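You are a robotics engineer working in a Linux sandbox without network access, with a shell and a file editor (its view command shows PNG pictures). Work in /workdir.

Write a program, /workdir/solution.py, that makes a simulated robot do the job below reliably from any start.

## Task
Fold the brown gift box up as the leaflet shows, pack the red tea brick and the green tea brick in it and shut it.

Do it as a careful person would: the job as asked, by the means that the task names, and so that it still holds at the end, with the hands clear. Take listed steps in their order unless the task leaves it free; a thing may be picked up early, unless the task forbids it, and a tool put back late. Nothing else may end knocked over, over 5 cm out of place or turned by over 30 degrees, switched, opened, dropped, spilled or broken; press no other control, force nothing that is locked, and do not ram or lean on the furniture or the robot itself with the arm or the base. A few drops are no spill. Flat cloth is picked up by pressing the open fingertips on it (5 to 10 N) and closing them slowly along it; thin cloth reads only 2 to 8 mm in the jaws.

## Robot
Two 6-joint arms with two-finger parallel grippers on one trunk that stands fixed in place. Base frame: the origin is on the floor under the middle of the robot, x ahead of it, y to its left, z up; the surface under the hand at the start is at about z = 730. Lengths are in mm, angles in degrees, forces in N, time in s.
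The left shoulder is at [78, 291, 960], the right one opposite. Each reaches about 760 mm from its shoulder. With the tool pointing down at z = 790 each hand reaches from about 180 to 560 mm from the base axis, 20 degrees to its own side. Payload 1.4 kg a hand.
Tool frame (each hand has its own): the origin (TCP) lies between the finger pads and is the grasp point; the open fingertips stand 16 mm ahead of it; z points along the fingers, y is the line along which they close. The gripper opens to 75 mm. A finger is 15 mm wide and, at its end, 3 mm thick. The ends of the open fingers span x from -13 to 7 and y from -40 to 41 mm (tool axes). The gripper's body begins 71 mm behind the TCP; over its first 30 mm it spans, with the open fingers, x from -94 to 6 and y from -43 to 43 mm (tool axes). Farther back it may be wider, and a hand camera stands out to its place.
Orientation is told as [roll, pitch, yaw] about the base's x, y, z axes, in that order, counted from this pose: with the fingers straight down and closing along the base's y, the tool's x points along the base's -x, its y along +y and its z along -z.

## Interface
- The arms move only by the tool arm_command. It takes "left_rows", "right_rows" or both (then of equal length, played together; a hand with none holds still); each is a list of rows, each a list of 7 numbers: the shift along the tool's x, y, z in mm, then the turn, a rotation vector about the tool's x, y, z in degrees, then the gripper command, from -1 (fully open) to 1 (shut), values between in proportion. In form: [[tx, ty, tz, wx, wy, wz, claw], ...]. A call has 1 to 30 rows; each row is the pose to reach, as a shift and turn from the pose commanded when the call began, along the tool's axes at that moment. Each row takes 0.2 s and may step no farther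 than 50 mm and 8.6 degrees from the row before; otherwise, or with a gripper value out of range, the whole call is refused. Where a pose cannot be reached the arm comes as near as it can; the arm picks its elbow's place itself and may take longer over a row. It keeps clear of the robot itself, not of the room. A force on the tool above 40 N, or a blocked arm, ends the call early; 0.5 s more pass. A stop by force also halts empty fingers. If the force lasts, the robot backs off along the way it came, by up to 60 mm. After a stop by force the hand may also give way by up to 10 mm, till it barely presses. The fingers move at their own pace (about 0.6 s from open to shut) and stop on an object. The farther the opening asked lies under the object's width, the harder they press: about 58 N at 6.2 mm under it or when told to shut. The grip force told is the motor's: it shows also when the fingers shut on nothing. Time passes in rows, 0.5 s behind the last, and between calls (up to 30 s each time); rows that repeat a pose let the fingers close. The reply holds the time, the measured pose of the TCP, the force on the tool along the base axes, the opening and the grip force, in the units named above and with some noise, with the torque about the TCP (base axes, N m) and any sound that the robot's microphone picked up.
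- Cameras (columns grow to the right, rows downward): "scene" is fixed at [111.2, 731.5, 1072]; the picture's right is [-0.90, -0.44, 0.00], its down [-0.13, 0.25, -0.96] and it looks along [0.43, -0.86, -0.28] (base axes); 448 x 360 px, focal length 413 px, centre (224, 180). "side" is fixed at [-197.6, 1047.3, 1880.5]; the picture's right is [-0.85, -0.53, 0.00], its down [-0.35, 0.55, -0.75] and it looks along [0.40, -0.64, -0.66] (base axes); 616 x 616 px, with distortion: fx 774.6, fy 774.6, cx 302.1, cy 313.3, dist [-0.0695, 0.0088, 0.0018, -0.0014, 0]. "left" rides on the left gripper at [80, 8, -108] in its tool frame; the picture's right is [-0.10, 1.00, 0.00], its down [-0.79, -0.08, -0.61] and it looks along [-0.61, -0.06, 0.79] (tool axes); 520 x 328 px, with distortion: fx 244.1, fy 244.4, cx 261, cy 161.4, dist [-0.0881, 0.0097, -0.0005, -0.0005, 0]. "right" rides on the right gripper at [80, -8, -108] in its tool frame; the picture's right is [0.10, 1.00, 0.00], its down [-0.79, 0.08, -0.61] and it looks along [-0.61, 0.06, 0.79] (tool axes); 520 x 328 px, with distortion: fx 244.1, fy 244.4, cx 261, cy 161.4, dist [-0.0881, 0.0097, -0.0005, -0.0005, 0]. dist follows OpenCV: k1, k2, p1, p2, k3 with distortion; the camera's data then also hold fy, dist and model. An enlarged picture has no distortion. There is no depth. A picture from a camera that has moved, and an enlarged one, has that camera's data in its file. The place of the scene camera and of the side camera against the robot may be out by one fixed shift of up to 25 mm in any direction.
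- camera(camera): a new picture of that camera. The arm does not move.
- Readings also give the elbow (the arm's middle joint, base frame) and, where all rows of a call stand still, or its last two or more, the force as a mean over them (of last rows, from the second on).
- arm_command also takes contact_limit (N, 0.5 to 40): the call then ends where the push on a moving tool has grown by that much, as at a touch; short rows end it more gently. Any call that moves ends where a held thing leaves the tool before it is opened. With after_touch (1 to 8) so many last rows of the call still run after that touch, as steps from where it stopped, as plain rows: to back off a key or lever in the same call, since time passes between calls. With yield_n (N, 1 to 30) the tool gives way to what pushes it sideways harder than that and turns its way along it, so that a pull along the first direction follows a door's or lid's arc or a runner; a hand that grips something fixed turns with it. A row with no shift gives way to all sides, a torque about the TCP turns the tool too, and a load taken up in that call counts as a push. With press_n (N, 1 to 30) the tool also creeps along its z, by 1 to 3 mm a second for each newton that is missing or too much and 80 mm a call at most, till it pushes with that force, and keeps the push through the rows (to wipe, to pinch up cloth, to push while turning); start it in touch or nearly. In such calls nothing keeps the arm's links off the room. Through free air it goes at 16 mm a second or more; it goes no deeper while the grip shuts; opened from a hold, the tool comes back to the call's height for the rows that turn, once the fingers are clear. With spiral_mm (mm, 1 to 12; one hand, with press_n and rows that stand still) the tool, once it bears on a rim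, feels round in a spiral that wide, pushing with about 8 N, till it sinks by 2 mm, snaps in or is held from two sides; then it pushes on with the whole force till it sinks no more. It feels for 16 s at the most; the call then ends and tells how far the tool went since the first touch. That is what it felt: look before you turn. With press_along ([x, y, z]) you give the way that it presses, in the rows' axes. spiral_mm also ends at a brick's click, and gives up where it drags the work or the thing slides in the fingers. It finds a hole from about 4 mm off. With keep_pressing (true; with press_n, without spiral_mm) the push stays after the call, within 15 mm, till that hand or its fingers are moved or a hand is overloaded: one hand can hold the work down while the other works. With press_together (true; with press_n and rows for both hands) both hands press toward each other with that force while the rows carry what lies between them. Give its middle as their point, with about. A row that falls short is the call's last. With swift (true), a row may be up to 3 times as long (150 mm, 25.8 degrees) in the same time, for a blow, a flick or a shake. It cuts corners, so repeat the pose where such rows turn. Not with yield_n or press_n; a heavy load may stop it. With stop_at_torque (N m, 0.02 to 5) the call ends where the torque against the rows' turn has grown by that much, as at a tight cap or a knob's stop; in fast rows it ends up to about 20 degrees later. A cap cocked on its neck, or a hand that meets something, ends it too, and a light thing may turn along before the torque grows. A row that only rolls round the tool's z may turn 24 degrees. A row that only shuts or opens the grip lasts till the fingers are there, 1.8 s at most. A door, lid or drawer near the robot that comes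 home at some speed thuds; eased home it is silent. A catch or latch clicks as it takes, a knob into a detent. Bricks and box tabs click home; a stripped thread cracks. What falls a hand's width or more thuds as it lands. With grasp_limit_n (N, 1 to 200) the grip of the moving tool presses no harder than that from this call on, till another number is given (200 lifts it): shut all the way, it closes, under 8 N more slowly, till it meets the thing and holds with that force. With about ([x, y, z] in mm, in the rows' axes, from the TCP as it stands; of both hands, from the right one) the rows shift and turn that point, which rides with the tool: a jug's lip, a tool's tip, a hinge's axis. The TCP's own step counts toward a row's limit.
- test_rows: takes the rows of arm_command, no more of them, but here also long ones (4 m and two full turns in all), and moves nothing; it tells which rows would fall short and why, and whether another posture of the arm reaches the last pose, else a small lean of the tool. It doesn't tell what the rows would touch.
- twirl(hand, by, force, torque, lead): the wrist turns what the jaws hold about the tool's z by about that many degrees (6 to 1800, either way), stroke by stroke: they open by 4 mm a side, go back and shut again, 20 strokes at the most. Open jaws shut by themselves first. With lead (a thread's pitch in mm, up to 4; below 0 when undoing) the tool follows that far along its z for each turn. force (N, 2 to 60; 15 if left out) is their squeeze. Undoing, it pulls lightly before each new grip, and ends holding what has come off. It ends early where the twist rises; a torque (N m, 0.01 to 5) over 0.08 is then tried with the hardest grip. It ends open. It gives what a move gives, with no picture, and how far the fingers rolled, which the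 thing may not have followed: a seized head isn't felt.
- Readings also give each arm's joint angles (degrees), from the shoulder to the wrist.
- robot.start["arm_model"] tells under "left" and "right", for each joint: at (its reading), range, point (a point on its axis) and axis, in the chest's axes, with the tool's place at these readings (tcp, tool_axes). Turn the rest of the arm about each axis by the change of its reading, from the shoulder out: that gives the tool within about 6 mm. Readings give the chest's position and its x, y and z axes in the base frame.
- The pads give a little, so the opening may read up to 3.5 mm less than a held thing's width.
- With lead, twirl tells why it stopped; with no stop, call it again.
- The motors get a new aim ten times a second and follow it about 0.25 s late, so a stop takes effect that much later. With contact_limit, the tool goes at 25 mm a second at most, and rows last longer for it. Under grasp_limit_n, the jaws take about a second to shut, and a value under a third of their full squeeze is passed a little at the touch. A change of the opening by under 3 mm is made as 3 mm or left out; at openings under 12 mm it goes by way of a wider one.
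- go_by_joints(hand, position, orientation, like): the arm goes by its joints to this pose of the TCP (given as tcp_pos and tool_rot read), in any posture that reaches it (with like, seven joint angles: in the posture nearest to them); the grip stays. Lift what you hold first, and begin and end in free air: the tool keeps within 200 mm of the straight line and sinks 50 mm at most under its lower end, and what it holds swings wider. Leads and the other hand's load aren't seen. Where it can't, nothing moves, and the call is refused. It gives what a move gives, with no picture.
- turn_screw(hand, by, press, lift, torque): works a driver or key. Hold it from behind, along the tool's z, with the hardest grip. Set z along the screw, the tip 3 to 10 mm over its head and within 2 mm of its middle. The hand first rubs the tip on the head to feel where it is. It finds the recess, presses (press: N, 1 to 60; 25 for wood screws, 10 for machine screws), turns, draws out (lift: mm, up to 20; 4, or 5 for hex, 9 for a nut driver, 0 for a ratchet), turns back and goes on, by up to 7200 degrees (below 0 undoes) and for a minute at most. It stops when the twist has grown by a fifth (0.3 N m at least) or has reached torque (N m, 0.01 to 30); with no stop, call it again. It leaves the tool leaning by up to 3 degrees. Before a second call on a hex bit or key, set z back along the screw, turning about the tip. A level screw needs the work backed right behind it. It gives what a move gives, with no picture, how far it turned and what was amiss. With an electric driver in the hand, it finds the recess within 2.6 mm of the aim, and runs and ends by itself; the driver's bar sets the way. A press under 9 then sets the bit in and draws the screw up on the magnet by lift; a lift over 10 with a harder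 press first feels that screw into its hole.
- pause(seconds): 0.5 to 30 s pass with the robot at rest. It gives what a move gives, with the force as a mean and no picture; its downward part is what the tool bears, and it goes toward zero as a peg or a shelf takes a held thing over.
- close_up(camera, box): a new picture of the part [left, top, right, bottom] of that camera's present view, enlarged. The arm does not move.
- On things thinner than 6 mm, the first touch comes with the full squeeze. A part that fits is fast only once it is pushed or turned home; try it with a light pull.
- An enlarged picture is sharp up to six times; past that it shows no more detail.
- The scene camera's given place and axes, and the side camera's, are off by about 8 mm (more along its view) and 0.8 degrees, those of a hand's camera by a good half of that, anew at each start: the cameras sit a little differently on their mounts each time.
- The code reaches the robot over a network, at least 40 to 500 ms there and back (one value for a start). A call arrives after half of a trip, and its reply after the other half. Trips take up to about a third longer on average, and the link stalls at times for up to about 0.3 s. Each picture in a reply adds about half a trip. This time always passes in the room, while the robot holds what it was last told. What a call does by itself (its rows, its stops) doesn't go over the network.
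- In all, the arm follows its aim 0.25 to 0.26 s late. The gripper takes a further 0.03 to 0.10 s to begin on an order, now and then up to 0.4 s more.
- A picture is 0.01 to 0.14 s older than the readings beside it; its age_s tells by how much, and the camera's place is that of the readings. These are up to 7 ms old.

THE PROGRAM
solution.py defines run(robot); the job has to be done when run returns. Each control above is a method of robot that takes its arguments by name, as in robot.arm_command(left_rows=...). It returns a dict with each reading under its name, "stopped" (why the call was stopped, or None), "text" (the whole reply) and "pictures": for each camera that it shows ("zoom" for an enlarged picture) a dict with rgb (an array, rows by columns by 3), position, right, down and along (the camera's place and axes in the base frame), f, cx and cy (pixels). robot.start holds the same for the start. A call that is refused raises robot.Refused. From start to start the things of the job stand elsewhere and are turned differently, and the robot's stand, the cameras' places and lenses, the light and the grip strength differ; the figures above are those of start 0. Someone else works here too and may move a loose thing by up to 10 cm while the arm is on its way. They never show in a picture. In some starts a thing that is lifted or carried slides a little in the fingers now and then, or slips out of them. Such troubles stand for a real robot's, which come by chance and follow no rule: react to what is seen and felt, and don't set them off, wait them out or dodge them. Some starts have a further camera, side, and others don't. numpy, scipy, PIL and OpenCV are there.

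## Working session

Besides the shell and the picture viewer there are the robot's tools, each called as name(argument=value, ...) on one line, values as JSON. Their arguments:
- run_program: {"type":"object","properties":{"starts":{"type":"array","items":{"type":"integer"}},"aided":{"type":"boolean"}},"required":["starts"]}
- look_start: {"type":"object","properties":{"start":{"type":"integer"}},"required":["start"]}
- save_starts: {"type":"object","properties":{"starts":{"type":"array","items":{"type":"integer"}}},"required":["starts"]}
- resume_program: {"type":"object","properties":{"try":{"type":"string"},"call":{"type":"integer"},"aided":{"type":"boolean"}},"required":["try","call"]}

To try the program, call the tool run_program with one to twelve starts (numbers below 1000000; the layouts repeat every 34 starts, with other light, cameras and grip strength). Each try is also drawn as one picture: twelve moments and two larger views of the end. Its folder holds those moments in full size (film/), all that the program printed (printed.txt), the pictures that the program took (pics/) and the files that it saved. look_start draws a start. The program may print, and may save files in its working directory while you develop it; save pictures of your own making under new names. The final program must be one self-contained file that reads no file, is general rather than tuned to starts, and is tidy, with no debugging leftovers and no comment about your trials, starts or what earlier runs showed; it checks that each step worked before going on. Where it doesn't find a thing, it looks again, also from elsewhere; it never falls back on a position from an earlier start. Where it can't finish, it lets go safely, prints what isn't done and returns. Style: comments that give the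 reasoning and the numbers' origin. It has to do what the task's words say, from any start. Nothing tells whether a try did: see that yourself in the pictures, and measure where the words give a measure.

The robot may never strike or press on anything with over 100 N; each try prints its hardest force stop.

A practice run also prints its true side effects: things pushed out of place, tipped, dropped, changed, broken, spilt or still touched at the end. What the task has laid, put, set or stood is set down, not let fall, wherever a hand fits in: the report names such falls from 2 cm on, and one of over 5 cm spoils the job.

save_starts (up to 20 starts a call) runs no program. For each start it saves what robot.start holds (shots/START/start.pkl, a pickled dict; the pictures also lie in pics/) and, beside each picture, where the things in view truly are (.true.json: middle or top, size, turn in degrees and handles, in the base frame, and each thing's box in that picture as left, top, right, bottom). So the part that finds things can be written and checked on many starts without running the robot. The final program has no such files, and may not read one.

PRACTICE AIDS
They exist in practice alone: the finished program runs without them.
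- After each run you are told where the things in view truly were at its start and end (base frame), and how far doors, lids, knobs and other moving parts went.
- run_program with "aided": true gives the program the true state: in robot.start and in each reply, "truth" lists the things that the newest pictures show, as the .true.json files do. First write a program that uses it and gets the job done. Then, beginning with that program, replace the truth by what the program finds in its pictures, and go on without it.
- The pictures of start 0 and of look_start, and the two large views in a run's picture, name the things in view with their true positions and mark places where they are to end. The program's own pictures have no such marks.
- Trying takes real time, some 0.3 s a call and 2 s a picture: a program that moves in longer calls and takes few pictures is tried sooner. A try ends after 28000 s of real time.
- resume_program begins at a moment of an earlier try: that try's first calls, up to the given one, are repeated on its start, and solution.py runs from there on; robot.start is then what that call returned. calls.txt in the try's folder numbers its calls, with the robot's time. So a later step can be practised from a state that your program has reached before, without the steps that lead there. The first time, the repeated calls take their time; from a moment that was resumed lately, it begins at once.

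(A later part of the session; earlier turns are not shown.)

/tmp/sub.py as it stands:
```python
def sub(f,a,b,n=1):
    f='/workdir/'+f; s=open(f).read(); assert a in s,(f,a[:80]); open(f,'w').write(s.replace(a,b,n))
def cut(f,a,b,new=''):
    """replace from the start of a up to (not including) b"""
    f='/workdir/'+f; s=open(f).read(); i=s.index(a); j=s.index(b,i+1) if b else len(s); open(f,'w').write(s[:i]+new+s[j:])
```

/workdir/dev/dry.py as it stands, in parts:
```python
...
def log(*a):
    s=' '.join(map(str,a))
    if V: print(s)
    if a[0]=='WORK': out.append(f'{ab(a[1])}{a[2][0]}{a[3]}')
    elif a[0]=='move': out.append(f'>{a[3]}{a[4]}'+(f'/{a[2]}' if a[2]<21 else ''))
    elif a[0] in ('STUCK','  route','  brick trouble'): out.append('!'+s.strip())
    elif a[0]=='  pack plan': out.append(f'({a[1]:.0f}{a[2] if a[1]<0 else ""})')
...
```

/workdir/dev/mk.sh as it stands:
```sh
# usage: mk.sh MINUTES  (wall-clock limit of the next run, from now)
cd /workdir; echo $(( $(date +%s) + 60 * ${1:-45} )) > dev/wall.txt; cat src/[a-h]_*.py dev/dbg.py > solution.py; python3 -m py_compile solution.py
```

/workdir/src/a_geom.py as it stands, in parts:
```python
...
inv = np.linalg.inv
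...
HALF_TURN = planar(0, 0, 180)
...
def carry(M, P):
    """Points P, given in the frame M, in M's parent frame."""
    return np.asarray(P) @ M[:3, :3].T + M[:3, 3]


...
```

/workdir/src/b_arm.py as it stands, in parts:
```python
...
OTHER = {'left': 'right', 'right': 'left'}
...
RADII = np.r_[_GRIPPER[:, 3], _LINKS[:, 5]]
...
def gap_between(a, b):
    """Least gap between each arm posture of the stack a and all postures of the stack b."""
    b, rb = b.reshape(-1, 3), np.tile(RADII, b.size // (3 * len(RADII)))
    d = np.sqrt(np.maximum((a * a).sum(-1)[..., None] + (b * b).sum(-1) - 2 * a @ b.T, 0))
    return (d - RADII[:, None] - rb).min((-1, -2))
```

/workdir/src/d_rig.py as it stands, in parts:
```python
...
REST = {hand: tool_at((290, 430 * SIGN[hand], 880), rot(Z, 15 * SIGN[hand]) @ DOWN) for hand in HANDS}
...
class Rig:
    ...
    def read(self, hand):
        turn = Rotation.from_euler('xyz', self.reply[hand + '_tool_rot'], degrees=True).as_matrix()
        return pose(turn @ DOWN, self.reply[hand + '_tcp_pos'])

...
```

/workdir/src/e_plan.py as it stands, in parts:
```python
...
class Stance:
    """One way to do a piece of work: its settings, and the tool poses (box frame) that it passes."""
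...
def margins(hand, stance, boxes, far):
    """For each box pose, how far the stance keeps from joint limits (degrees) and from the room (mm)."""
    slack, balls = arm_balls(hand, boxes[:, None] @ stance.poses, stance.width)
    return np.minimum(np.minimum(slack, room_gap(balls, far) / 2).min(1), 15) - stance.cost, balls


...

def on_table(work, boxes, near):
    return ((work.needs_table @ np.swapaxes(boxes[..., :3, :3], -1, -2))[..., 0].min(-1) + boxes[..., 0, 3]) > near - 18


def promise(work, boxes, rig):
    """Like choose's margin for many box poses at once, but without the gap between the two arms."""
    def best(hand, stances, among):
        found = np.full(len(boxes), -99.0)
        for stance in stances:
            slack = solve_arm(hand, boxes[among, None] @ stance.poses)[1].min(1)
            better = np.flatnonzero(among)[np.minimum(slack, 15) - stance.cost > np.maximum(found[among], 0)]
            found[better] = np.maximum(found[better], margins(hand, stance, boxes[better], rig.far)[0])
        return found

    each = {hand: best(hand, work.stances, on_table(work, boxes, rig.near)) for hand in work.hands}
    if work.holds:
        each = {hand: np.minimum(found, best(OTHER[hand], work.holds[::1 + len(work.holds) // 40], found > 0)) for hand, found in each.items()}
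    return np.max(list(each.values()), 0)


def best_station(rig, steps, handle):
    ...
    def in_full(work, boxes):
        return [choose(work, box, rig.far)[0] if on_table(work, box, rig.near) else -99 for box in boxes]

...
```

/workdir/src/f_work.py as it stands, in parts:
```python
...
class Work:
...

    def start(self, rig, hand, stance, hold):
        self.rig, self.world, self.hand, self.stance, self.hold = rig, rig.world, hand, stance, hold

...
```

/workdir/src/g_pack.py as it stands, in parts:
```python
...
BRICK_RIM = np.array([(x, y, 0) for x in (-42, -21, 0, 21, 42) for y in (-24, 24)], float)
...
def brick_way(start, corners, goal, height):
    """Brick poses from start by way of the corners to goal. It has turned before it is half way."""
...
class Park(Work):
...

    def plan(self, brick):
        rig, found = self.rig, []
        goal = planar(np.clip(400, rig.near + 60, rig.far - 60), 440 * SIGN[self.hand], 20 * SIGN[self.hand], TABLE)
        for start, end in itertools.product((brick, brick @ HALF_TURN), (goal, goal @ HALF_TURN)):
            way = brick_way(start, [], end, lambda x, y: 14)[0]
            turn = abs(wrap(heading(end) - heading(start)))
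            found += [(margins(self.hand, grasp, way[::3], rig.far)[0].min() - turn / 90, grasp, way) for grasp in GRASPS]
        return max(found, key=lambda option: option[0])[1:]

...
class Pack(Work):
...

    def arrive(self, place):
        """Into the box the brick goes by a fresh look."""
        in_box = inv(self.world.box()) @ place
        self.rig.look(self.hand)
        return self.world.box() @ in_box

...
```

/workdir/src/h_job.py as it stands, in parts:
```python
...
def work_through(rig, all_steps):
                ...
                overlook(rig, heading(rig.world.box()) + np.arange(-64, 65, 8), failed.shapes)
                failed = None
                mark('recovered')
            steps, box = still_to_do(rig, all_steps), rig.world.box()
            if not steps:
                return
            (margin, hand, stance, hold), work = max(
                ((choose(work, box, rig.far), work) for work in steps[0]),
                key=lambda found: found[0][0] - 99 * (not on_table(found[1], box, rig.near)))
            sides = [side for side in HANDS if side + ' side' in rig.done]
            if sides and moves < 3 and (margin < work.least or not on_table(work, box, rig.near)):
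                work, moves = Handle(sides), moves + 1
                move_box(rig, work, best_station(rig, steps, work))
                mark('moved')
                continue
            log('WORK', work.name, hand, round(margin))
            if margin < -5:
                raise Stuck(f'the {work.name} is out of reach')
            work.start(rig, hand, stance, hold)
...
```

```bash
cd /workdir; cat > /tmp/ed.py <<'E'
exec(open('/workdir/dev/sub.py').read())
cut('src/e_plan.py','def on_table(','def promise(','')
sub('src/e_plan.py',"on_table(work, boxes, rig.near))","work.suits(boxes, rig))")
sub('src/e_plan.py',"if on_table(work, box, rig.near) else","if work.suits(box, rig) else")
sub('src/h_job.py',"not on_table(found[1], box, rig.near)","not found[1].suits(box, rig)")
sub('src/h_job.py',"not on_table(work, box, rig.near)","not work.suits(box, rig)")
sub('src/f_work.py','''    def start(self, rig, hand, stance, hold):''','''    def suits(self, boxes, rig):
        """Whether the box may lie so, the arms' reach apart."""
        return (self.needs_table @ np.swapaxes(boxes[..., :3, :3], -1, -2))[..., 0].min(-1) + boxes[..., 0, 3] > rig.near - 18

    def start(self, rig, hand, stance, hold):''')
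cut('src/g_pack.py','    def plan(self, brick):\n        """The best grasp and way past','    def arrive(','''    def suits(self, boxes, rig):
        """The raised lid must not stand between the brick and its place."""
        brick = rig.bricks[self.colour]
        brick = REST[self.hands[0]] if brick is None else brick
        return ((brick[:3, 3] - boxes[..., :3, 3]) * boxes[..., :3, 0]).sum(-1) < 60

    def plan(self, brick):
        """The best grasp and way into the box. It keeps low, so that a brick that slips doesn't fall far."""
        rig, box = self.rig, self.world.box()
        card, other, found = cKDTree(self.world.rim()[0]), rig.balls(OTHER[self.hand]), []

        def low(x, y):
            x, y, _ = carry(inv(box), (x, y, 0))
            return np.interp(max(abs(x) - 67, abs(y) - 82), (65, 110), (49, 14))

        routes = [[], [(-130, 0)]] + [corners for y in (150, -150) for corners in ([(0, y)], [(230, y), (0, y)])]
        for stance, start, corners in itertools.product(self.stances, (brick, brick @ HALF_TURN), routes):
            way, length = brick_way(start, [carry(box, (*c, 0))[:2] for c in corners], box @ stance.place, low)
            margin, balls = margins(self.hand, Stance(stance.grasp.poses[:1], 55), way, rig.far)
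            rim = BRICK_RIM @ np.swapaxes(way[2:-1, :3, :3], 1, 2) + way[2:-1, None, :3, 3]
            gaps = ((card.query(balls[1:-1])[0] - RADII).min() / 2, gap_between(balls[:, 0], other).min() / 2,
                    2 * card.query(rim)[0].min(), (way[:, 0, 3].min() - rig.near + 20) / 4)
            found.append((min(margin.min(), *gaps, 8) - length / 200 - stance.cost / 2, stance.grasp, way, corners))
        best = max(found, key=lambda option: option[0])
        log('  pack plan', round(best[0], 1), best[3:])
        return best[1:3]

''')
E
python3 /tmp/ed.py; (python3 dev/dry.py 0 15 > /tmp/d0.txt 2>&1 &); python3 dev/dry.py 11 4 > /tmp/d1.txt 2>&1; sleep 8; cat /tmp/d0.txt /tmp/d1.txt | sort -n | sed 's/RWTRBLl15 RWTGBLr15 //' | cut -c1-400
```

```text
0 [387 59 -1] n233 f657 LSl15 >[410 160]-120 RSl8 RFEl15 LFEl10 IWl15 FWl10 Tl12 RBEl12 >[480 0]105 LBEr12 LFl12 LLWl8 >[340 -80]-60 RLWr10 BWr12 RTBl13 (4) >[350 -80]75 GTBr13 (5) Ll15 {s23 g14 r31} T1270 c420 cpu17
4 [446 37 1] n292 f716 LSl12 >[440 160]-75 RSl7 LFEl13 RFEl11 IWl15 FWl12 Tl12 RBEl9 >[480 0]105/17 >[480 0]105 LBEr12 LFl12 LLWl8 >[360 160]-60/11 >[360 160]-60 RLWl10 BWr10 RTBl13 (6) >[360 80]75 GTBr13 (4) Ll15 {s13 g15 r38} T1300 c428 cpu18
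11 [438 -47 -2] n283 f709 RSr12 >[440 -160]75 LSr7 RFEr13 LFEr11 IWr15 FWr12 Tr12 LBEr9 >[480 0]-105/17 >[480 0]-105 RBEl12 LFr12 RLWr8 >[340 80]60 LLWl10 BWl12 GTBr13 (4) >[350 80]-75 RTBl13 (5) Lr15 {s23 g14 r31} T1289 c425 cpu17
15 [494 40 21] n327 f768 RSr3 >[470 -40]60 LSr12 RFEr13 >[430 -40]105 LFEr15 IWr15 FWr13 Tr14 LBEr12 >[480 0]-105/11 >[480 0]-105 RBEl12 LFr12 RLWr8 >[520 0]120/13 >[520 0]120 LLWl13 BWl12 >[470 0]15/20 >[470 0]15 RTBl13 (5) GTBr13 (5) >[470 0]90/17 >[470 0]90 Ll15 {s3 g12 r81} T1366 c447 cpu21
```

```bash
cd /workdir; bash dev/mk.sh 45; free -m | head -2
```

```text
               total        used        free      shared  buff/cache   available
Mem:            3984         310        3623          13         275        3674
```

run_program(starts=[1,2,3,4,5,7,9,11,13,15,19,32], aided=true)

```text
start 1: the program ran to its end; ended at 886 s after 362 calls; force stops 4, the hardest at 46 N; side effects: none; picture: runs/048_start1/film.png
truly, at the start (base frame, mm): brown gift box middle [438.0, -6.0, 731.0], turned -74.0 degrees; red tea brick middle [465.0, 179.0, 741.0], turned -122.0 degrees; brown gift box inside top [440.0, -6.0, 733.0], turned -74.0 degrees; green tea brick middle [476.0, -267.0, 741.0], turned 167.0 degrees; brown gift box left front ear middle [327.0, 67.0, 731.0], turned to -0.0 degrees (shut 90.0, open 0.0); brown gift box left side middle [411.0, 91.0, 731.0], turned to 0.0 degrees (shut 90.0, open 0.0); brown gift box front wall middle [355.0, -30.0, 731.0], turned to -0.0 degrees (shut 90.0, open 0.0); brown gift box wall top middle [333.0, -36.0, 731.0], turned to -0.0 degrees (shut 90.0, open 0.0); brown gift box inner wall middle [312.0, -43.0, 731.0], turned to 0.0 degrees (shut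 90.0, open 0.0); brown gift box left back ear middle [493.0, 114.0, 731.0], turned to 0.0 degrees (shut 90.0, open 0.0); brown gift box back wall middle [521.0, 17.0, 731.0], turned to -0.0 degrees (shut 90.0, open 0.0); brown gift box left lid wing middle [576.0, 128.0, 731.0], turned to 0.0 degrees (shut 90.0, open 0.0); brown gift box right front ear middle [382.0, -127.0, 731.0], turned to -0.0 degrees (shut 90.0, open 0.0); brown gift box right side middle [466.0, -104.0, 731.0], turned to 0.0 degrees (shut 90.0, open 0.0); brown gift box lid middle [599.0, 40.0, 731.0], turned to 0.0 degrees (shut 90.0, open 0.0); brown gift box right back ear middle [548.0, -80.0, 731.0], turned to 0.0 degrees (shut 90.0, open 0.0)
truly, at the end (base frame, mm): brown gift box middle [413.0, -154.0, 732.0], turned 25.0 degrees; red tea brick middle [400.0, 433.0, 741.0], turned -69.0 degrees; brown gift box inside top [412.0, -152.0, 733.0], turned 25.0 degrees; green tea brick middle [399.0, -425.0, 741.0], turned -110.0 degrees; brown gift box left front ear middle [378.0, -236.0, 758.0], turned to 97.0 degrees (shut 90.0, open 0.0); brown gift box wall top middle [455.0, -245.0, 743.0], turned to 153.4 degrees (shut 90.0, open 0.0); brown gift box left side middle [332.0, -191.0, 750.0], turned to 68.0 degrees (shut 90.0, open 0.0); brown gift box front wall middle [449.0, -231.0, 737.0], turned to 16.0 degrees (shut 90.0, open 0.0); brown gift box inner wall middle [446.0, -225.0, 739.0], turned to 23.0 degrees (shut 90.0, open 0.0); brown gift box right front ear middle [497.0, -178.0, 758.0], turned to 103.8 degrees (shut 90.0, open 0.0); brown gift box left back ear middle [297.0, -113.0, 750.0], turned to 0.5 degrees (shut 90.0, open 0.0); brown gift box lid flap middle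 [312.0, 68.0, 732.0], turned to 0.3 degrees (shut 90.0, open 0.0); brown gift box right side middle [493.0, -117.0, 750.0], turned to 69.5 degrees (shut 90.0, open 0.0); brown gift box back wall middle [377.0, -75.0, 732.0], turned to -0.2 degrees (shut 90.0, open 0.0); brown gift box left lid wing middle [259.0, -37.0, 732.0], turned to 0.2 degrees (shut 90.0, open 0.0); brown gift box right lid wing middle [426.0, 39.0, 732.0], turned to 0.3 degrees (shut 90.0, open 0.0)
truly, parts that move: brown gift box left front ear turns from 90 (shut) to 0 (open) degrees: -0 at the start, -11.4 to 169.4 on the way, 97 at the end; brown gift box left side turns from 90 (shut) to 0 (open) degrees: 0 at the start, 0 to 139.7 on the way, 68 at the end; brown gift box front wall turns from 90 (shut) to 0 (open) degrees: -0 at the start, -0.6 to 115.1 on the way, 16 at the end; brown gift box wall top turns from 90 (shut) to 0 (open) degrees: -0 at the start, -1.5 to 155.1 on the way, 153.4 at the end; brown gift box inner wall turns from 90 (shut) to 0 (open) degrees: 0 at the start, 0 to 35.6 on the way, 23 at the end; brown gift box left back ear turns from 90 (shut) to 0 (open) degrees: 0 at the start, -11.4 to 0.7 on the way, 0.5 at the end; brown gift box back wall turns from 90 (shut) to 0 (open) degrees: -0 at the start, -2.7 to 0.9 on the way, -0.2 at the end; brown gift box left lid wing turns from 90 (shut) to 0 (open) degrees: 0 at the start, 0 to 0.2 on the way, 0.2 at the end
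Stopped: front wall: stopped in row 5 (right hand): the force on the tool passed its limit at 43 N (the readings are from after the stop); the commanded pose is now the measured one. Not done: front wall, tabs, left back ear, right back ear, left lid wing, right lid wing, lid flap, back wall, red tea brick, green tea brick, lid

start 2: the program ran to its end; ended at 1415 s after 630 calls; force stops 0; side effects: none; picture: runs/048_start2/film.png
truly, at the start (base frame, mm): brown gift box middle [390.0, 7.0, 731.0], turned -108.0 degrees; red tea brick middle [442.0, 195.0, 741.0], turned 145.0 degrees; brown gift box inside top [392.0, 6.0, 733.0], turned -108.0 degrees; green tea brick middle [369.0, -263.0, 741.0], turned 137.0 degrees; brown gift box left front ear middle [338.0, 130.0, 731.0], turned to -0.0 degrees (shut 90.0, open 0.0); brown gift box right side middle [359.0, -90.0, 731.0], turned to 0.0 degrees (shut 90.0, open 0.0); brown gift box right front ear middle [276.0, -63.0, 731.0], turned to -0.0 degrees (shut 90.0, open 0.0); brown gift box left side middle [421.0, 103.0, 731.0], turned to 0.0 degrees (shut 90.0, open 0.0); brown gift box right back ear middle [441.0, -115.0, 731.0], turned to 0.0 degrees (shut 90.0, open 0.0); brown gift box front wall middle [308.0, 33.0, 731.0], turned to -0.0 degrees (shut 90.0, open 0.0); brown gift box wall top middle [286.0, 40.0, 731.0], turned to -0.0 degrees (shut 90.0, open 0.0); brown gift box inner wall middle [265.0, 47.0, 731.0], turned to 0.0 degrees (shut 90.0, open 0.0); brown gift box left back ear middle [502.0, 77.0, 731.0], turned to 0.0 degrees (shut 90.0, open 0.0); brown gift box back wall middle [472.0, -19.0, 731.0], turned to -0.0 degrees (shut 90.0, open 0.0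); brown gift box right lid wing middle [524.0, -132.0, 731.0], turned to 0.0 degrees (shut 90.0, open 0.0); brown gift box left lid wing middle [580.0, 42.0, 731.0], turned to 0.0 degrees (shut 90.0, open 0.0)
truly, at the end (base frame, mm): brown gift box middle [330.0, -103.0, 732.0], turned -155.0 degrees; red tea brick middle [395.0, 431.0, 741.0], turned 109.0 degrees; brown gift box inside top [331.0, -104.0, 733.0], turned -155.0 degrees; green tea brick middle [395.0, -430.0, 741.0], turned 68.0 degrees; brown gift box right lid wing middle [320.0, -295.0, 732.0], turned to 0.6 degrees (shut 90.0, open 0.0); brown gift box lid middle [402.0, -254.0, 731.0], turned to 0.1 degrees (shut 90.0, open 0.0); brown gift box lid flap middle [432.0, -317.0, 744.0], turned to 54.9 degrees (shut 90.0, open 0.0); brown gift box right back ear middle [302.0, -188.0, 754.0], turned to 86.3 degrees (shut 90.0, open 0.0); brown gift box back wall middle [367.0, -181.0, 732.0], turned to -0.1 degrees (shut 90.0, open 0.0); brown gift box left lid wing middle [471.0, -224.0, 746.0], turned to 97.2 degrees (shut 90.0, open 0.0); brown gift box right side middle [254.0, -139.0, 751.0], turned to 82.7 degrees (shut 90.0, open 0.0); brown gift box left back ear middle [414.0, -135.0, 754.0], turned to 84.8 degrees (shut 90.0, open 0.0); brown gift box right front ear middle [247.0, -68.0, 754.0], turned to 80.2 degrees (shut 90.0, open 0.0); brown gift box left side middle [406.0, -67.0, 751.0], turned to 82.7 degrees (shut 90.0, open 0.0); brown gift box front wall middle [294.0, -26.0, 738.0], turned to 19.5 degrees (shut 90.0, open 0.0); brown gift box left front ear middle [356.0, -17.0, 754.0], turned to 81.4 degrees (shut 90.0, open 0.0)
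truly, parts that move: brown gift box left front ear turns from 90 (shut) to 0 (open) degrees: -0 at the start, -10.2 to 140 on the way, 81.4 at the end; brown gift box right side turns from 90 (shut) to 0 (open) degrees: 0 at the start, 0 to 139.3 on the way, 82.7 at the end; brown gift box right front ear turns from 90 (shut) to 0 (open) degrees: -0 at the start, -10.7 to 137.9 on the way, 80.2 at the end; brown gift box left side turns from 90 (shut) to 0 (open) degrees: 0 at the start, 0 to 139.1 on the way, 82.7 at the end; brown gift box right back ear turns from 90 (shut) to 0 (open) degrees: 0 at the start, -10.7 to 148.6 on the way, 86.3 at the end; brown gift box front wall turns from 90 (shut) to 0 (open) degrees: -0 at the start, -0.4 to 93.2 on the way, 19.5 at the end; brown gift box wall top turns from 90 (shut) to 0 (open) degrees: -0 at the start, -12 to 86.9 on the way, 6.1 at the end; brown gift box inner wall turns from 90 (shut) to 0 (open) degrees: 0 at the start, 0 to 111.2 on the way, 51.3 at the end

start 3: the program ran to its end; ended at 1043 s after 417 calls; force stops 1, the hardest at 40 N; side effects: none; picture: runs/048_start3/film.png
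truly, at the start (base frame, mm): brown gift box middle [438.0, 7.0, 731.0], turned -90.0 degrees; red tea brick middle [441.0, 215.0, 741.0], turned 119.0 degrees; brown gift box inside top [440.0, 7.0, 733.0], turned -90.0 degrees; green tea brick middle [493.0, -192.0, 741.0], turned 158.0 degrees; brown gift box right front ear middle [350.0, -93.0, 731.0], turned to -0.0 degrees (shut 90.0, open 0.0); brown gift box left front ear middle [351.0, 108.0, 731.0], turned to -0.0 degrees (shut 90.0, open 0.0); brown gift box right side middle [437.0, -94.0, 731.0], turned to 0.0 degrees (shut 90.0, open 0.0); brown gift box left side middle [439.0, 108.0, 731.0], turned to 0.0 degrees (shut 90.0, open 0.0); brown gift box front wall middle [352.0, 8.0, 731.0], turned to -0.0 degrees (shut 90.0, open 0.0); brown gift box wall top middle [329.0, 8.0, 731.0], turned to -0.0 degrees (shut 90.0, open 0.0); brown gift box right back ear middle [523.0, -95.0, 731.0], turned to 0.0 degrees (shut 90.0, open 0.0); brown gift box inner wall middle [306.0, 8.0, 731.0], turned to 0.0 degrees (shut 90.0, open 0.0); brown gift box left back ear middle [524.0, 107.0, 731.0], turned to 0.0 degrees (shut 90.0, open 0.0); brown gift box back wall middle [524.0, 6.0, 731.0], turned to -0.0 degrees (shut 90.0, open 0.0); brown gift box right lid wing middle [607.0, -86.0, 731.0], turned to 0.0 degrees (shut 90.0, open 0.0); brown gift box left lid wing middle [609.0, 97.0, 731.0], turned to 0.0 degrees (shut 90.0, open 0.0)
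truly, at the end (base frame, mm): brown gift box middle [384.0, -10.0, 731.0], turned 162.0 degrees; red tea brick middle [396.0, 435.0, 741.0], turned 111.0 degrees; brown gift box inside top [383.0, -12.0, 733.0], turned 162.0 degrees; green tea brick middle [395.0, -423.0, 741.0], turned 70.0 degrees; brown gift box lid flap middle [310.0, -243.0, 732.0], turned to 0.2 degrees (shut 90.0, open 0.0); brown gift box lid middle [333.0, -170.0, 732.0], turned to -0.5 degrees (shut 90.0, open 0.0); brown gift box left lid wing middle [420.0, -200.0, 732.0], turned to 0.4 degrees (shut 90.0, open 0.0); brown gift box right lid wing middle [245.0, -145.0, 732.0], turned to 0.3 degrees (shut 90.0, open 0.0); brown gift box right front ear middle [345.0, 72.0, 755.0], turned to 81.6 degrees (shut 90.0, open 0.0); brown gift box left back ear middle [439.0, -117.0, 751.0], turned to -6.1 degrees (shut 90.0, open 0.0); brown gift box back wall middle [358.0, -92.0, 732.0], turned to 0.4 degrees (shut 90.0, open 0.0); brown gift box wall top middle [411.0, 77.0, 766.0], turned to 18.9 degrees (shut 90.0, open 0.0); brown gift box right back ear middle [277.0, -66.0, 751.0], turned to 1.4 degrees (shut 90.0, open 0.0); brown gift box inner wall middle [407.0, 63.0, 781.0], turned to 70.7 degrees (shut 90.0, open 0.0); brown gift box front wall middle [407.0, 65.0, 747.0], turned to 52.8 degrees (shut 90.0, open 0.0); brown gift box right side middle [303.0, 15.0, 751.0], turned to 79.8 degrees (shut 90.0, open 0.0)
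truly, parts that move: brown gift box right front ear turns from 90 (shut) to 0 (open) degrees: -0 at the start, -12.7 to 139 on the way, 81.6 at the end; brown gift box left front ear turns from 90 (shut) to 0 (open) degrees: -0 at the start, -19 to 139.6 on the way, 83.1 at the end; brown gift box right side turns from 90 (shut) to 0 (open) degrees: 0 at the start, 0 to 140.3 on the way, 79.8 at the end; brown gift box left side turns from 90 (shut) to 0 (open) degrees: 0 at the start, 0 to 142.6 on the way, 85 at the end; brown gift box front wall turns from 90 (shut) to 0 (open) degrees: -0 at the start, -0.4 to 92.6 on the way, 52.8 at the end; brown gift box wall top turns from 90 (shut) to 0 (open) degrees: -0 at the start, -1.9 to 98.3 on the way, 18.9 at the end; brown gift box right back ear turns from 90 (shut) to 0 (open) degrees: 0 at the start, -12.7 to 1.5 on the way, 1.4 at the end; brown gift box inner wall turns from 90 (shut) to 0 (open) degrees: 0 at the start, -0.1 to 122 on the way, 70.7 at the end
Stopped: tabs: the front wall does not lock. Not done: tabs, left back ear, right back ear, left lid wing, right lid wing, lid flap, back wall, red tea brick, green tea brick, lid

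start 4: the program ran to its end; ended at 1358 s after 576 calls; force stops 2, the hardest at 40 N; side effects: none; picture: runs/048_start4/film.png
truly, at the start (base frame, mm): brown gift box middle [446.0, 37.0, 731.0], turned -89.0 degrees; red tea brick middle [477.0, 262.0, 741.0], turned -14.0 degrees; brown gift box inside top [448.0, 37.0, 733.0], turned -89.0 degrees; green tea brick middle [495.0, -158.0, 741.0], turned 94.0 degrees; brown gift box left front ear middle [356.0, 136.0, 731.0], turned to -0.0 degrees (shut 90.0, open 0.0); brown gift box right front ear middle [361.0, -66.0, 731.0], turned to -0.0 degrees (shut 90.0, open 0.0); brown gift box left side middle [443.0, 138.0, 731.0], turned to 0.0 degrees (shut 90.0, open 0.0); brown gift box right side middle [449.0, -64.0, 731.0], turned to 0.0 degrees (shut 90.0, open 0.0); brown gift box front wall middle [360.0, 35.0, 731.0], turned to -0.0 degrees (shut 90.0, open 0.0); brown gift box wall top middle [337.0, 34.0, 731.0], turned to -0.0 degrees (shut 90.0, open 0.0); brown gift box inner wall middle [314.0, 34.0, 731.0], turned to 0.0 degrees (shut 90.0, open 0.0); brown gift box left back ear middle [529.0, 140.0, 731.0], turned to 0.0 degrees (shut 90.0, open 0.0); brown gift box right back ear middle [534.0, -62.0, 731.0], turned to 0.0 degrees (shut 90.0, open 0.0); brown gift box back wall middle [532.0, 39.0, 731.0], turned to -0.0 degrees (shut 90.0, open 0.0); brown gift box left lid wing middle [613.0, 133.0, 731.0], turned to 0.0 degrees (shut 90.0, open 0.0); brown gift box right lid wing middle [618.0, -50.0, 731.0], turned to 0.0 degrees (shut 90.0, open 0.0)
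truly, at the end (base frame, mm): brown gift box middle [430.0, -7.0, 731.0], turned 17.0 degrees; red tea brick middle [396.0, -13.0, 744.0], turned -163.0 degrees; brown gift box inside top [430.0, -6.0, 733.0], turned 17.0 degrees; green tea brick middle [459.0, 4.0, 744.0], turned 17.0 degrees; brown gift box left front ear middle [394.0, -84.0, 751.0], turned to 89.5 degrees (shut 90.0, open 0.0); brown gift box wall top middle [449.0, -68.0, 771.0], turned to 89.7 degrees (shut 90.0, open 0.0); brown gift box back wall middle [411.0, 58.0, 751.0], turned to 87.0 degrees (shut 90.0, open 0.0); brown gift box front wall middle [450.0, -71.0, 751.0], turned to 89.2 degrees (shut 90.0, open 0.0); brown gift box inner wall middle [448.0, -64.0, 751.0], turned to 89.2 degrees (shut 90.0, open 0.0); brown gift box left back ear middle [355.0, 36.0, 751.0], turned to 89.3 degrees (shut 90.0, open 0.0); brown gift box right back ear middle [469.0, 71.0, 751.0], turned to 89.6 degrees (shut 90.0, open 0.0); brown gift box lid flap middle [446.0, -60.0, 749.0], turned to 83.5 degrees (shut 90.0, open 0.0); brown gift box left side middle [352.0, -31.0, 751.0], turned to 89.6 degrees (shut 90.0, open 0.0); brown gift box left lid wing middle [357.0, -24.0, 753.0], turned to 96.2 degrees (shut 90.0, open 0.0); brown gift box right front ear middle [504.0, -51.0, 751.0], turned to 89.5 degrees (shut 90.0, open 0.0)
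truly, parts that move: brown gift box left front ear turns from 90 (shut) to 0 (open) degrees: -0 at the start, -21.6 to 139.8 on the way, 89.5 at the end; brown gift box right front ear turns from 90 (shut) to 0 (open) degrees: -0 at the start, -19.5 to 139.4 on the way, 89.5 at the end; brown gift box left side turns from 90 (shut) to 0 (open) degrees: 0 at the start, 0 to 143.5 on the way, 89.6 at the end; brown gift box right side turns from 90 (shut) to 0 (open) degrees: 0 at the start, 0 to 142.8 on the way, 89.7 at the end; brown gift box front wall turns from 90 (shut) to 0 (open) degrees: -0 at the start, -0.4 to 91.6 on the way, 89.2 at the end; brown gift box wall top turns from 90 (shut) to 0 (open) degrees: -0 at the start, -0 to 98.7 on the way, 89.7 at the end; brown gift box inner wall turns from 90 (shut) to 0 (open) degrees: 0 at the start, 0 to 107.9 on the way, 89.2 at the end; brown gift box left back ear turns from 90 (shut) to 0 (open) degrees: 0 at the start, -21.6 to 147.7 on the way, 89.3 at the end

start 5: the program ran to its end; ended at 814 s after 398 calls; force stops 0; side effects: none; picture: runs/048_start5/film.png
truly, at the start (base frame, mm): brown gift box middle [352.0, -46.0, 731.0], turned -94.0 degrees; red tea brick middle [380.0, 186.0, 741.0], turned -176.0 degrees; brown gift box inside top [354.0, -46.0, 733.0], turned -94.0 degrees; green tea brick middle [411.0, -259.0, 741.0], turned -85.0 degrees; brown gift box right front ear middle [258.0, -141.0, 731.0], turned to -0.0 degrees (shut 90.0, open 0.0); brown gift box right side middle [345.0, -147.0, 731.0], turned to 0.0 degrees (shut 90.0, open 0.0); brown gift box front wall middle [266.0, -40.0, 731.0], turned to -0.0 degrees (shut 90.0, open 0.0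); brown gift box wall top middle [243.0, -39.0, 731.0], turned to -0.0 degrees (shut 90.0, open 0.0); brown gift box right back ear middle [430.0, -153.0, 731.0], turned to 0.0 degrees (shut 90.0, open 0.0); brown gift box inner wall middle [221.0, -37.0, 731.0], turned to 0.0 degrees (shut 90.0, open 0.0); brown gift box back wall middle [438.0, -52.0, 731.0], turned to -0.0 degrees (shut 90.0, open 0.0); brown gift box right lid wing middle [515.0, -149.0, 731.0], turned to 0.0 degrees (shut 90.0, open 0.0); brown gift box left front ear middle [272.0, 61.0, 731.0], turned to -0.0 degrees (shut 90.0, open 0.0); brown gift box left side middle [359.0, 55.0, 731.0], turned to 0.0 degrees (shut 90.0, open 0.0); brown gift box lid middle [519.0, -58.0, 731.0], turned to 0.0 degrees (shut 90.0, open 0.0); brown gift box left back ear middle [444.0, 48.0, 731.0], turned to 0.0 degrees (shut 90.0, open 0.0)
truly, at the end (base frame, mm): brown gift box middle [387.0, -6.0, 731.0], turned 160.0 degrees; red tea brick middle [401.0, 426.0, 741.0], turned -70.0 degrees; brown gift box inside top [387.0, -8.0, 733.0], turned 160.0 degrees; green tea brick middle [398.0, -430.0, 741.0], turned -111.0 degrees; brown gift box lid flap middle [303.0, -235.0, 732.0], turned to 0.2 degrees (shut 90.0, open 0.0); brown gift box left lid wing middle [414.0, -197.0, 732.0], turned to 0.4 degrees (shut 90.0, open 0.0); brown gift box lid middle [330.0, -163.0, 732.0], turned to 0.0 degrees (shut 90.0, open 0.0); brown gift box right lid wing middle [243.0, -134.0, 732.0], turned to 0.3 degrees (shut 90.0, open 0.0); brown gift box right front ear middle [350.0, 79.0, 757.0], turned to 81.7 degrees (shut 90.0, open 0.0); brown gift box left back ear middle [438.0, -116.0, 751.0], turned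 to -5.5 degrees (shut 90.0, open 0.0); brown gift box wall top middle [419.0, 79.0, 766.0], turned to 23.9 degrees (shut 90.0, open 0.0); brown gift box inner wall middle [413.0, 65.0, 779.0], turned to 72.0 degrees (shut 90.0, open 0.0); brown gift box back wall middle [358.0, -87.0, 731.0], turned to 0.0 degrees (shut 90.0, open 0.0); brown gift box front wall middle [414.0, 68.0, 747.0], turned to 52.7 degrees (shut 90.0, open 0.0); brown gift box right back ear middle [277.0, -57.0, 750.0], turned to 1.3 degrees (shut 90.0, open 0.0); brown gift box right side middle [306.0, 24.0, 750.0], turned to 73.5 degrees (shut 90.0, open 0.0)
truly, parts that move: brown gift box right front ear turns from 90 (shut) to 0 (open) degrees: -0 at the start, -12.8 to 139.9 on the way, 81.7 at the end; brown gift box right side turns from 90 (shut) to 0 (open) degrees: 0 at the start, 0 to 140.3 on the way, 73.5 at the end; brown gift box front wall turns from 90 (shut) to 0 (open) degrees: -0 at the start, -0.4 to 92.2 on the way, 52.7 at the end; brown gift box wall top turns from 90 (shut) to 0 (open) degrees: -0 at the start, -0 to 83.2 on the way, 23.9 at the end; brown gift box right back ear turns from 90 (shut) to 0 (open) degrees: 0 at the start, -12.7 to 1.4 on the way, 1.3 at the end; brown gift box inner wall turns from 90 (shut) to 0 (open) degrees: 0 at the start, -0.1 to 123.8 on the way, 72 at the end; brown gift box back wall turns from 90 (shut) to 0 (open) degrees: -0 at the start, -0.2 to 3.1 on the way, 0 at the end; brown gift box right lid wing turns from 90 (shut) to 0 (open) degrees: 0 at the start, 0 to 0.4 on the way, 0.3 at the end
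Stopped: tabs: the front wall does not lock. Not done: tabs, left back ear, right back ear, left lid wing, right lid wing, lid flap, back wall, red tea brick, green tea brick, lid

start 7: the program ran to its end; ended at 903 s after 365 calls; force stops 5, the hardest at 48 N; side effects: none; picture: runs/048_start7/film.png
truly, at the start (base frame, mm): brown gift box middle [398.0, 127.0, 731.0], turned -99.0 degrees; red tea brick middle [450.0, 337.0, 741.0], turned -52.0 degrees; brown gift box inside top [399.0, 126.0, 733.0], turned -99.0 degrees; green tea brick middle [375.0, -81.0, 741.0], turned -85.0 degrees; brown gift box left front ear middle [328.0, 240.0, 731.0], turned to -0.0 degrees (shut 90.0, open 0.0); brown gift box front wall middle [312.0, 141.0, 731.0], turned to -0.0 degrees (shut 90.0, open 0.0); brown gift box wall top middle [290.0, 144.0, 731.0], turned to -0.0 degrees (shut 90.0, open 0.0); brown gift box left side middle [414.0, 226.0, 731.0], turned to 0.0 degrees (shut 90.0, open 0.0); brown gift box inner wall middle [268.0, 148.0, 731.0], turned to 0.0 degrees (shut 90.0, open 0.0); brown gift box left back ear middle [498.0, 212.0, 731.0], turned to 0.0 degrees (shut 90.0, open 0.0); brown gift box right front ear middle [295.0, 41.0, 731.0], turned to -0.0 degrees (shut 90.0, open 0.0); brown gift box back wall middle [483.0, 113.0, 731.0], turned to -0.0 degrees (shut 90.0, open 0.0); brown gift box right side middle [381.0, 27.0, 731.0], turned to 0.0 degrees (shut 90.0, open 0.0); brown gift box right back ear middle [465.0, 13.0, 731.0], turned to 0.0 degrees (shut 90.0, open 0.0); brown gift box left lid wing middle [580.0, 189.0, 731.0], turned to 0.0 degrees (shut 90.0, open 0.0); brown gift box lid middle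 [563.0, 99.0, 731.0], turned to 0.0 degrees (shut 90.0, open 0.0)
truly, at the end (base frame, mm): brown gift box middle [400.0, 122.0, 731.0], turned 158.0 degrees; red tea brick middle [401.0, 438.0, 741.0], turned -71.0 degrees; brown gift box inside top [399.0, 121.0, 733.0], turned 158.0 degrees; green tea brick middle [396.0, -437.0, 741.0], turned -112.0 degrees; brown gift box right front ear middle [366.0, 208.0, 757.0], turned to 81.6 degrees (shut 90.0, open 0.0); brown gift box inner wall middle [438.0, 215.0, 782.0], turned to 15.3 degrees (shut 90.0, open 0.0); brown gift box wall top middle [437.0, 213.0, 759.0], turned to 34.3 degrees (shut 90.0, open 0.0); brown gift box front wall middle [431.0, 198.0, 744.0], turned to 38.5 degrees (shut 90.0, open 0.0); brown gift box right side middle [319.0, 155.0, 750.0], turned to 72.9 degrees (shut 90.0, open 0.0); brown gift box left front ear middle [486.0, 159.0, 758.0], turned to 81.8 degrees (shut 90.0, open 0.0); brown gift box lid flap middle [308.0, -104.0, 732.0], turned to 0.2 degrees (shut 90.0, open 0.0); brown gift box right back ear middle [287.0, 76.0, 750.0], turned to 0.3 degrees (shut 90.0, open 0.0); brown gift box left side middle [482.0, 89.0, 750.0], turned to 69.8 degrees (shut 90.0, open 0.0); brown gift box left lid wing middle [421.0, -69.0, 732.0], turned to 0.3 degrees (shut 90.0, open 0.0); brown gift box back wall middle [367.0, 42.0, 732.0], turned to 0.1 degrees (shut 90.0, open 0.0); brown gift box lid middle [337.0, -33.0, 732.0], turned to -0.1 degrees (shut 90.0, open 0.0)
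truly, parts that move: brown gift box left front ear turns from 90 (shut) to 0 (open) degrees: -0 at the start, -13.6 to 139.6 on the way, 81.8 at the end; brown gift box front wall turns from 90 (shut) to 0 (open) degrees: -0 at the start, -0.4 to 99.1 on the way, 38.5 at the end; brown gift box wall top turns from 90 (shut) to 0 (open) degrees: -0 at the start, -1.9 to 69 on the way, 34.3 at the end; brown gift box left side turns from 90 (shut) to 0 (open) degrees: 0 at the start, 0 to 140.7 on the way, 69.8 at the end; brown gift box inner wall turns from 90 (shut) to 0 (open) degrees: 0 at the start, -0.1 to 37.4 on the way, 15.3 at the end; brown gift box left back ear turns from 90 (shut) to 0 (open) degrees: 0 at the start, -13.5 to 1 on the way, 0.7 at the end; brown gift box right front ear turns from 90 (shut) to 0 (open) degrees: -0 at the start, -10.2 to 138.6 on the way, 81.6 at the end; brown gift box back wall turns from 90 (shut) to 0 (open) degrees: -0 at the start, -3.9 to 1.6 on the way, 0.1 at the end
Stopped: front wall: stopped in row 5 (left hand): the force on the tool passed its limit at 44 N (the readings are from after the stop); the commanded pose is now the measured one. Not done: front wall, tabs, left back ear, right back ear, left lid wing, right lid wing, lid flap, back wall, red tea brick, green tea brick, lid

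start 9: the program ran to its end; ended at 1492 s after 624 calls; force stops 2, the hardest at 51 N; side effects: none; picture: runs/048_start9/film.png
truly, at the start (base frame, mm): brown gift box middle [392.0, -39.0, 731.0], turned -51.0 degrees; red tea brick middle [419.0, 216.0, 741.0], turned 90.0 degrees; brown gift box inside top [393.0, -38.0, 733.0], turned -51.0 degrees; green tea brick middle [427.0, -286.0, 741.0], turned 65.0 degrees; brown gift box left back ear middle [395.0, 93.0, 731.0], turned to 0.0 degrees (shut 90.0, open 0.0); brown gift box left lid wing middle [466.0, 139.0, 731.0], turned to 0.0 degrees (shut 90.0, open 0.0); brown gift box left side middle [328.0, 40.0, 731.0], turned to 0.0 degrees (shut 90.0, open 0.0); brown gift box right front ear middle [387.0, -172.0, 731.0], turned to -0.0 degrees (shut 90.0, open 0.0); brown gift box inner wall middle [289.0, -122.0, 731.0], turned to 0.0 degrees (shut 90.0, open 0.0); brown gift box back wall middle [459.0, 15.0, 731.0], turned to -0.0 degrees (shut 90.0, open 0.0); brown gift box wall top middle [307.0, -107.0, 731.0], turned to -0.0 degrees (shut 90.0, open 0.0); brown gift box front wall middle [324.0, -93.0, 731.0], turned to -0.0 degrees (shut 90.0, open 0.0); brown gift box lid middle [522.0, 66.0, 731.0], turned to 0.0 degrees (shut 90.0, open 0.0); brown gift box right side middle [455.0, -118.0, 731.0], turned to 0.0 degrees (shut 90.0, open 0.0); brown gift box left front ear middle [260.0, -15.0, 731.0], turned to -0.0 degrees (shut 90.0, open 0.0); brown gift box lid flap middle [581.0, 114.0, 731.0], turned to 0.0 degrees (shut 90.0, open 0.0)
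truly, at the end (base frame, mm): brown gift box middle [507.0, 10.0, 732.0], turned 88.0 degrees; red tea brick middle [398.0, 431.0, 741.0], turned 110.0 degrees; brown gift box inside top [506.0, 10.0, 733.0], turned 88.0 degrees; green tea brick middle [396.0, -436.0, 741.0], turned 69.0 degrees; brown gift box left lid wing middle [335.0, -59.0, 746.0], turned to 98.7 degrees (shut 90.0, open 0.0); brown gift box lid middle [340.0, 16.0, 731.0], turned to 0.1 degrees (shut 90.0, open 0.0); brown gift box lid flap middle [270.0, 18.0, 744.0], turned to 55.7 degrees (shut 90.0, open 0.0); brown gift box left back ear middle [440.0, -49.0, 753.0], turned to 83.2 degrees (shut 90.0, open 0.0); brown gift box back wall middle [421.0, 13.0, 732.0], turned to -0.1 degrees (shut 90.0, open 0.0); brown gift box right lid wing middle [341.0, 107.0, 732.0], turned to 0.5 degrees (shut 90.0, open 0.0); brown gift box right back ear middle [444.0, 73.0, 753.0], turned to 83.6 degrees (shut 90.0, open 0.0); brown gift box left side middle [505.0, -73.0, 751.0], turned to 84.4 degrees (shut 90.0, open 0.0); brown gift box right side middle [510.0, 93.0, 751.0], turned to 84.5 degrees (shut 90.0, open 0.0); brown gift box left front ear middle [572.0, -52.0, 753.0], turned to 81.5 degrees (shut 90.0, open 0.0); brown gift box inner wall middle [585.0, 7.0, 772.0], turned to 65.9 degrees (shut 90.0, open 0.0); brown gift box front wall middle [589.0, 7.0, 745.0], turned to 42.2 degrees (shut 90.0, open 0.0)
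truly, parts that move: brown gift box left back ear turns from 90 (shut) to 0 (open) degrees: 0 at the start, -17.7 to 146.4 on the way, 83.2 at the end; brown gift box left lid wing turns from 90 (shut) to 0 (open) degrees: 0 at the start, 0 to 164.6 on the way, 98.7 at the end; brown gift box left side turns from 90 (shut) to 0 (open) degrees: 0 at the start, 0 to 142.1 on the way, 84.4 at the end; brown gift box right front ear turns from 90 (shut) to 0 (open) degrees: -0 at the start, -17 to 139.2 on the way, 81.6 at the end; brown gift box inner wall turns from 90 (shut) to 0 (open) degrees: 0 at the start, 0 to 121.2 on the way, 65.9 at the end; brown gift box back wall turns from 90 (shut) to 0 (open) degrees: -0 at the start, -3.5 to 6.8 on the way, -0.1 at the end; brown gift box wall top turns from 90 (shut) to 0 (open) degrees: -0 at the start, -0.5 to 92.9 on the way, 50.5 at the end; brown gift box front wall turns from 90 (shut) to 0 (open) degrees: -0 at the start, -0.5 to 92.4 on the way, 42.2 at the end

start 11: the program ran to its end; ended at 1471 s after 682 calls; force stops 0; side effects: none; picture: runs/048_start11/film.png
truly, at the start (base frame, mm): brown gift box middle [438.0, -47.0, 731.0], turned -92.0 degrees; red tea brick middle [449.0, 165.0, 741.0], turned 106.0 degrees; brown gift box inside top [440.0, -47.0, 733.0], turned -92.0 degrees; green tea brick middle [418.0, -260.0, 741.0], turned -83.0 degrees; brown gift box right front ear middle [347.0, -146.0, 731.0], turned to -0.0 degrees (shut 90.0, open 0.0); brown gift box inner wall middle [306.0, -43.0, 731.0], turned to 0.0 degrees (shut 90.0, open 0.0); brown gift box wall top middle [329.0, -44.0, 731.0], turned to -0.0 degrees (shut 90.0, open 0.0); brown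 gift box front wall middle [352.0, -45.0, 731.0], turned to -0.0 degrees (shut 90.0, open 0.0); brown gift box right side middle [435.0, -149.0, 731.0], turned to 0.0 degrees (shut 90.0, open 0.0); brown gift box left front ear middle [354.0, 56.0, 731.0], turned to -0.0 degrees (shut 90.0, open 0.0); brown gift box right back ear middle [520.0, -151.0, 731.0], turned to 0.0 degrees (shut 90.0, open 0.0); brown gift box back wall middle [524.0, -50.0, 731.0], turned to -0.0 degrees (shut 90.0, open 0.0); brown gift box left side middle [441.0, 54.0, 731.0], turned to 0.0 degrees (shut 90.0, open 0.0); brown gift box right lid wing middle [605.0, -144.0, 731.0], turned to 0.0 degrees (shut 90.0, open 0.0); brown gift box left back ear middle [526.0, 51.0, 731.0], turned to 0.0 degrees (shut 90.0, open 0.0); brown gift box lid middle [605.0, -53.0, 731.0], turned to 0.0 degrees (shut 90.0, open 0.0)
truly, at the end (base frame, mm): brown gift box middle [425.0, -32.0, 731.0], turned -18.0 degrees; red tea brick middle [388.0, -38.0, 744.0], turned 162.0 degrees; brown gift box inside top [425.0, -30.0, 733.0], turned -18.0 degrees; green tea brick middle [457.0, -42.0, 744.0], turned -15.0 degrees; brown gift box left lid wing middle [393.0, 117.0, 812.0], turned to 95.6 degrees (shut 90.0, open 0.0); brown gift box wall top middle [396.0, -123.0, 761.0], turned to 51.9 degrees (shut 90.0, open 0.0); brown gift box lid flap middle [479.0, 140.0, 858.0], turned to 55.8 degrees (shut 90.0, open 0.0); brown gift box inner wall middle [401.0, -107.0, 773.0], turned to 60.4 degrees (shut 90.0, open 0.0); brown gift box front wall middle [400.0, -110.0, 744.0], turned to 41.0 degrees (shut 90.0, open 0.0); brown gift box left front ear middle [347.0, -78.0, 753.0], turned to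 81.2 degrees (shut 90.0, open 0.0); brown gift box right front ear middle [461.0, -114.0, 753.0], turned to 81.5 degrees (shut 90.0, open 0.0); brown gift box lid middle [467.0, 102.0, 800.0], turned to 5.8 degrees (shut 90.0, open 0.0); brown gift box left back ear middle [386.0, 48.0, 753.0], turned to 86.1 degrees (shut 90.0, open 0.0); brown gift box left side middle [345.0, -7.0, 751.0], turned to 83.7 degrees (shut 90.0, open 0.0); brown gift box back wall middle [449.0, 46.0, 744.0], turned to 39.3 degrees (shut 90.0, open 0.0); brown gift box right side middle [504.0, -57.0, 751.0], turned to 86.0 degrees (shut 90.0, open 0.0)
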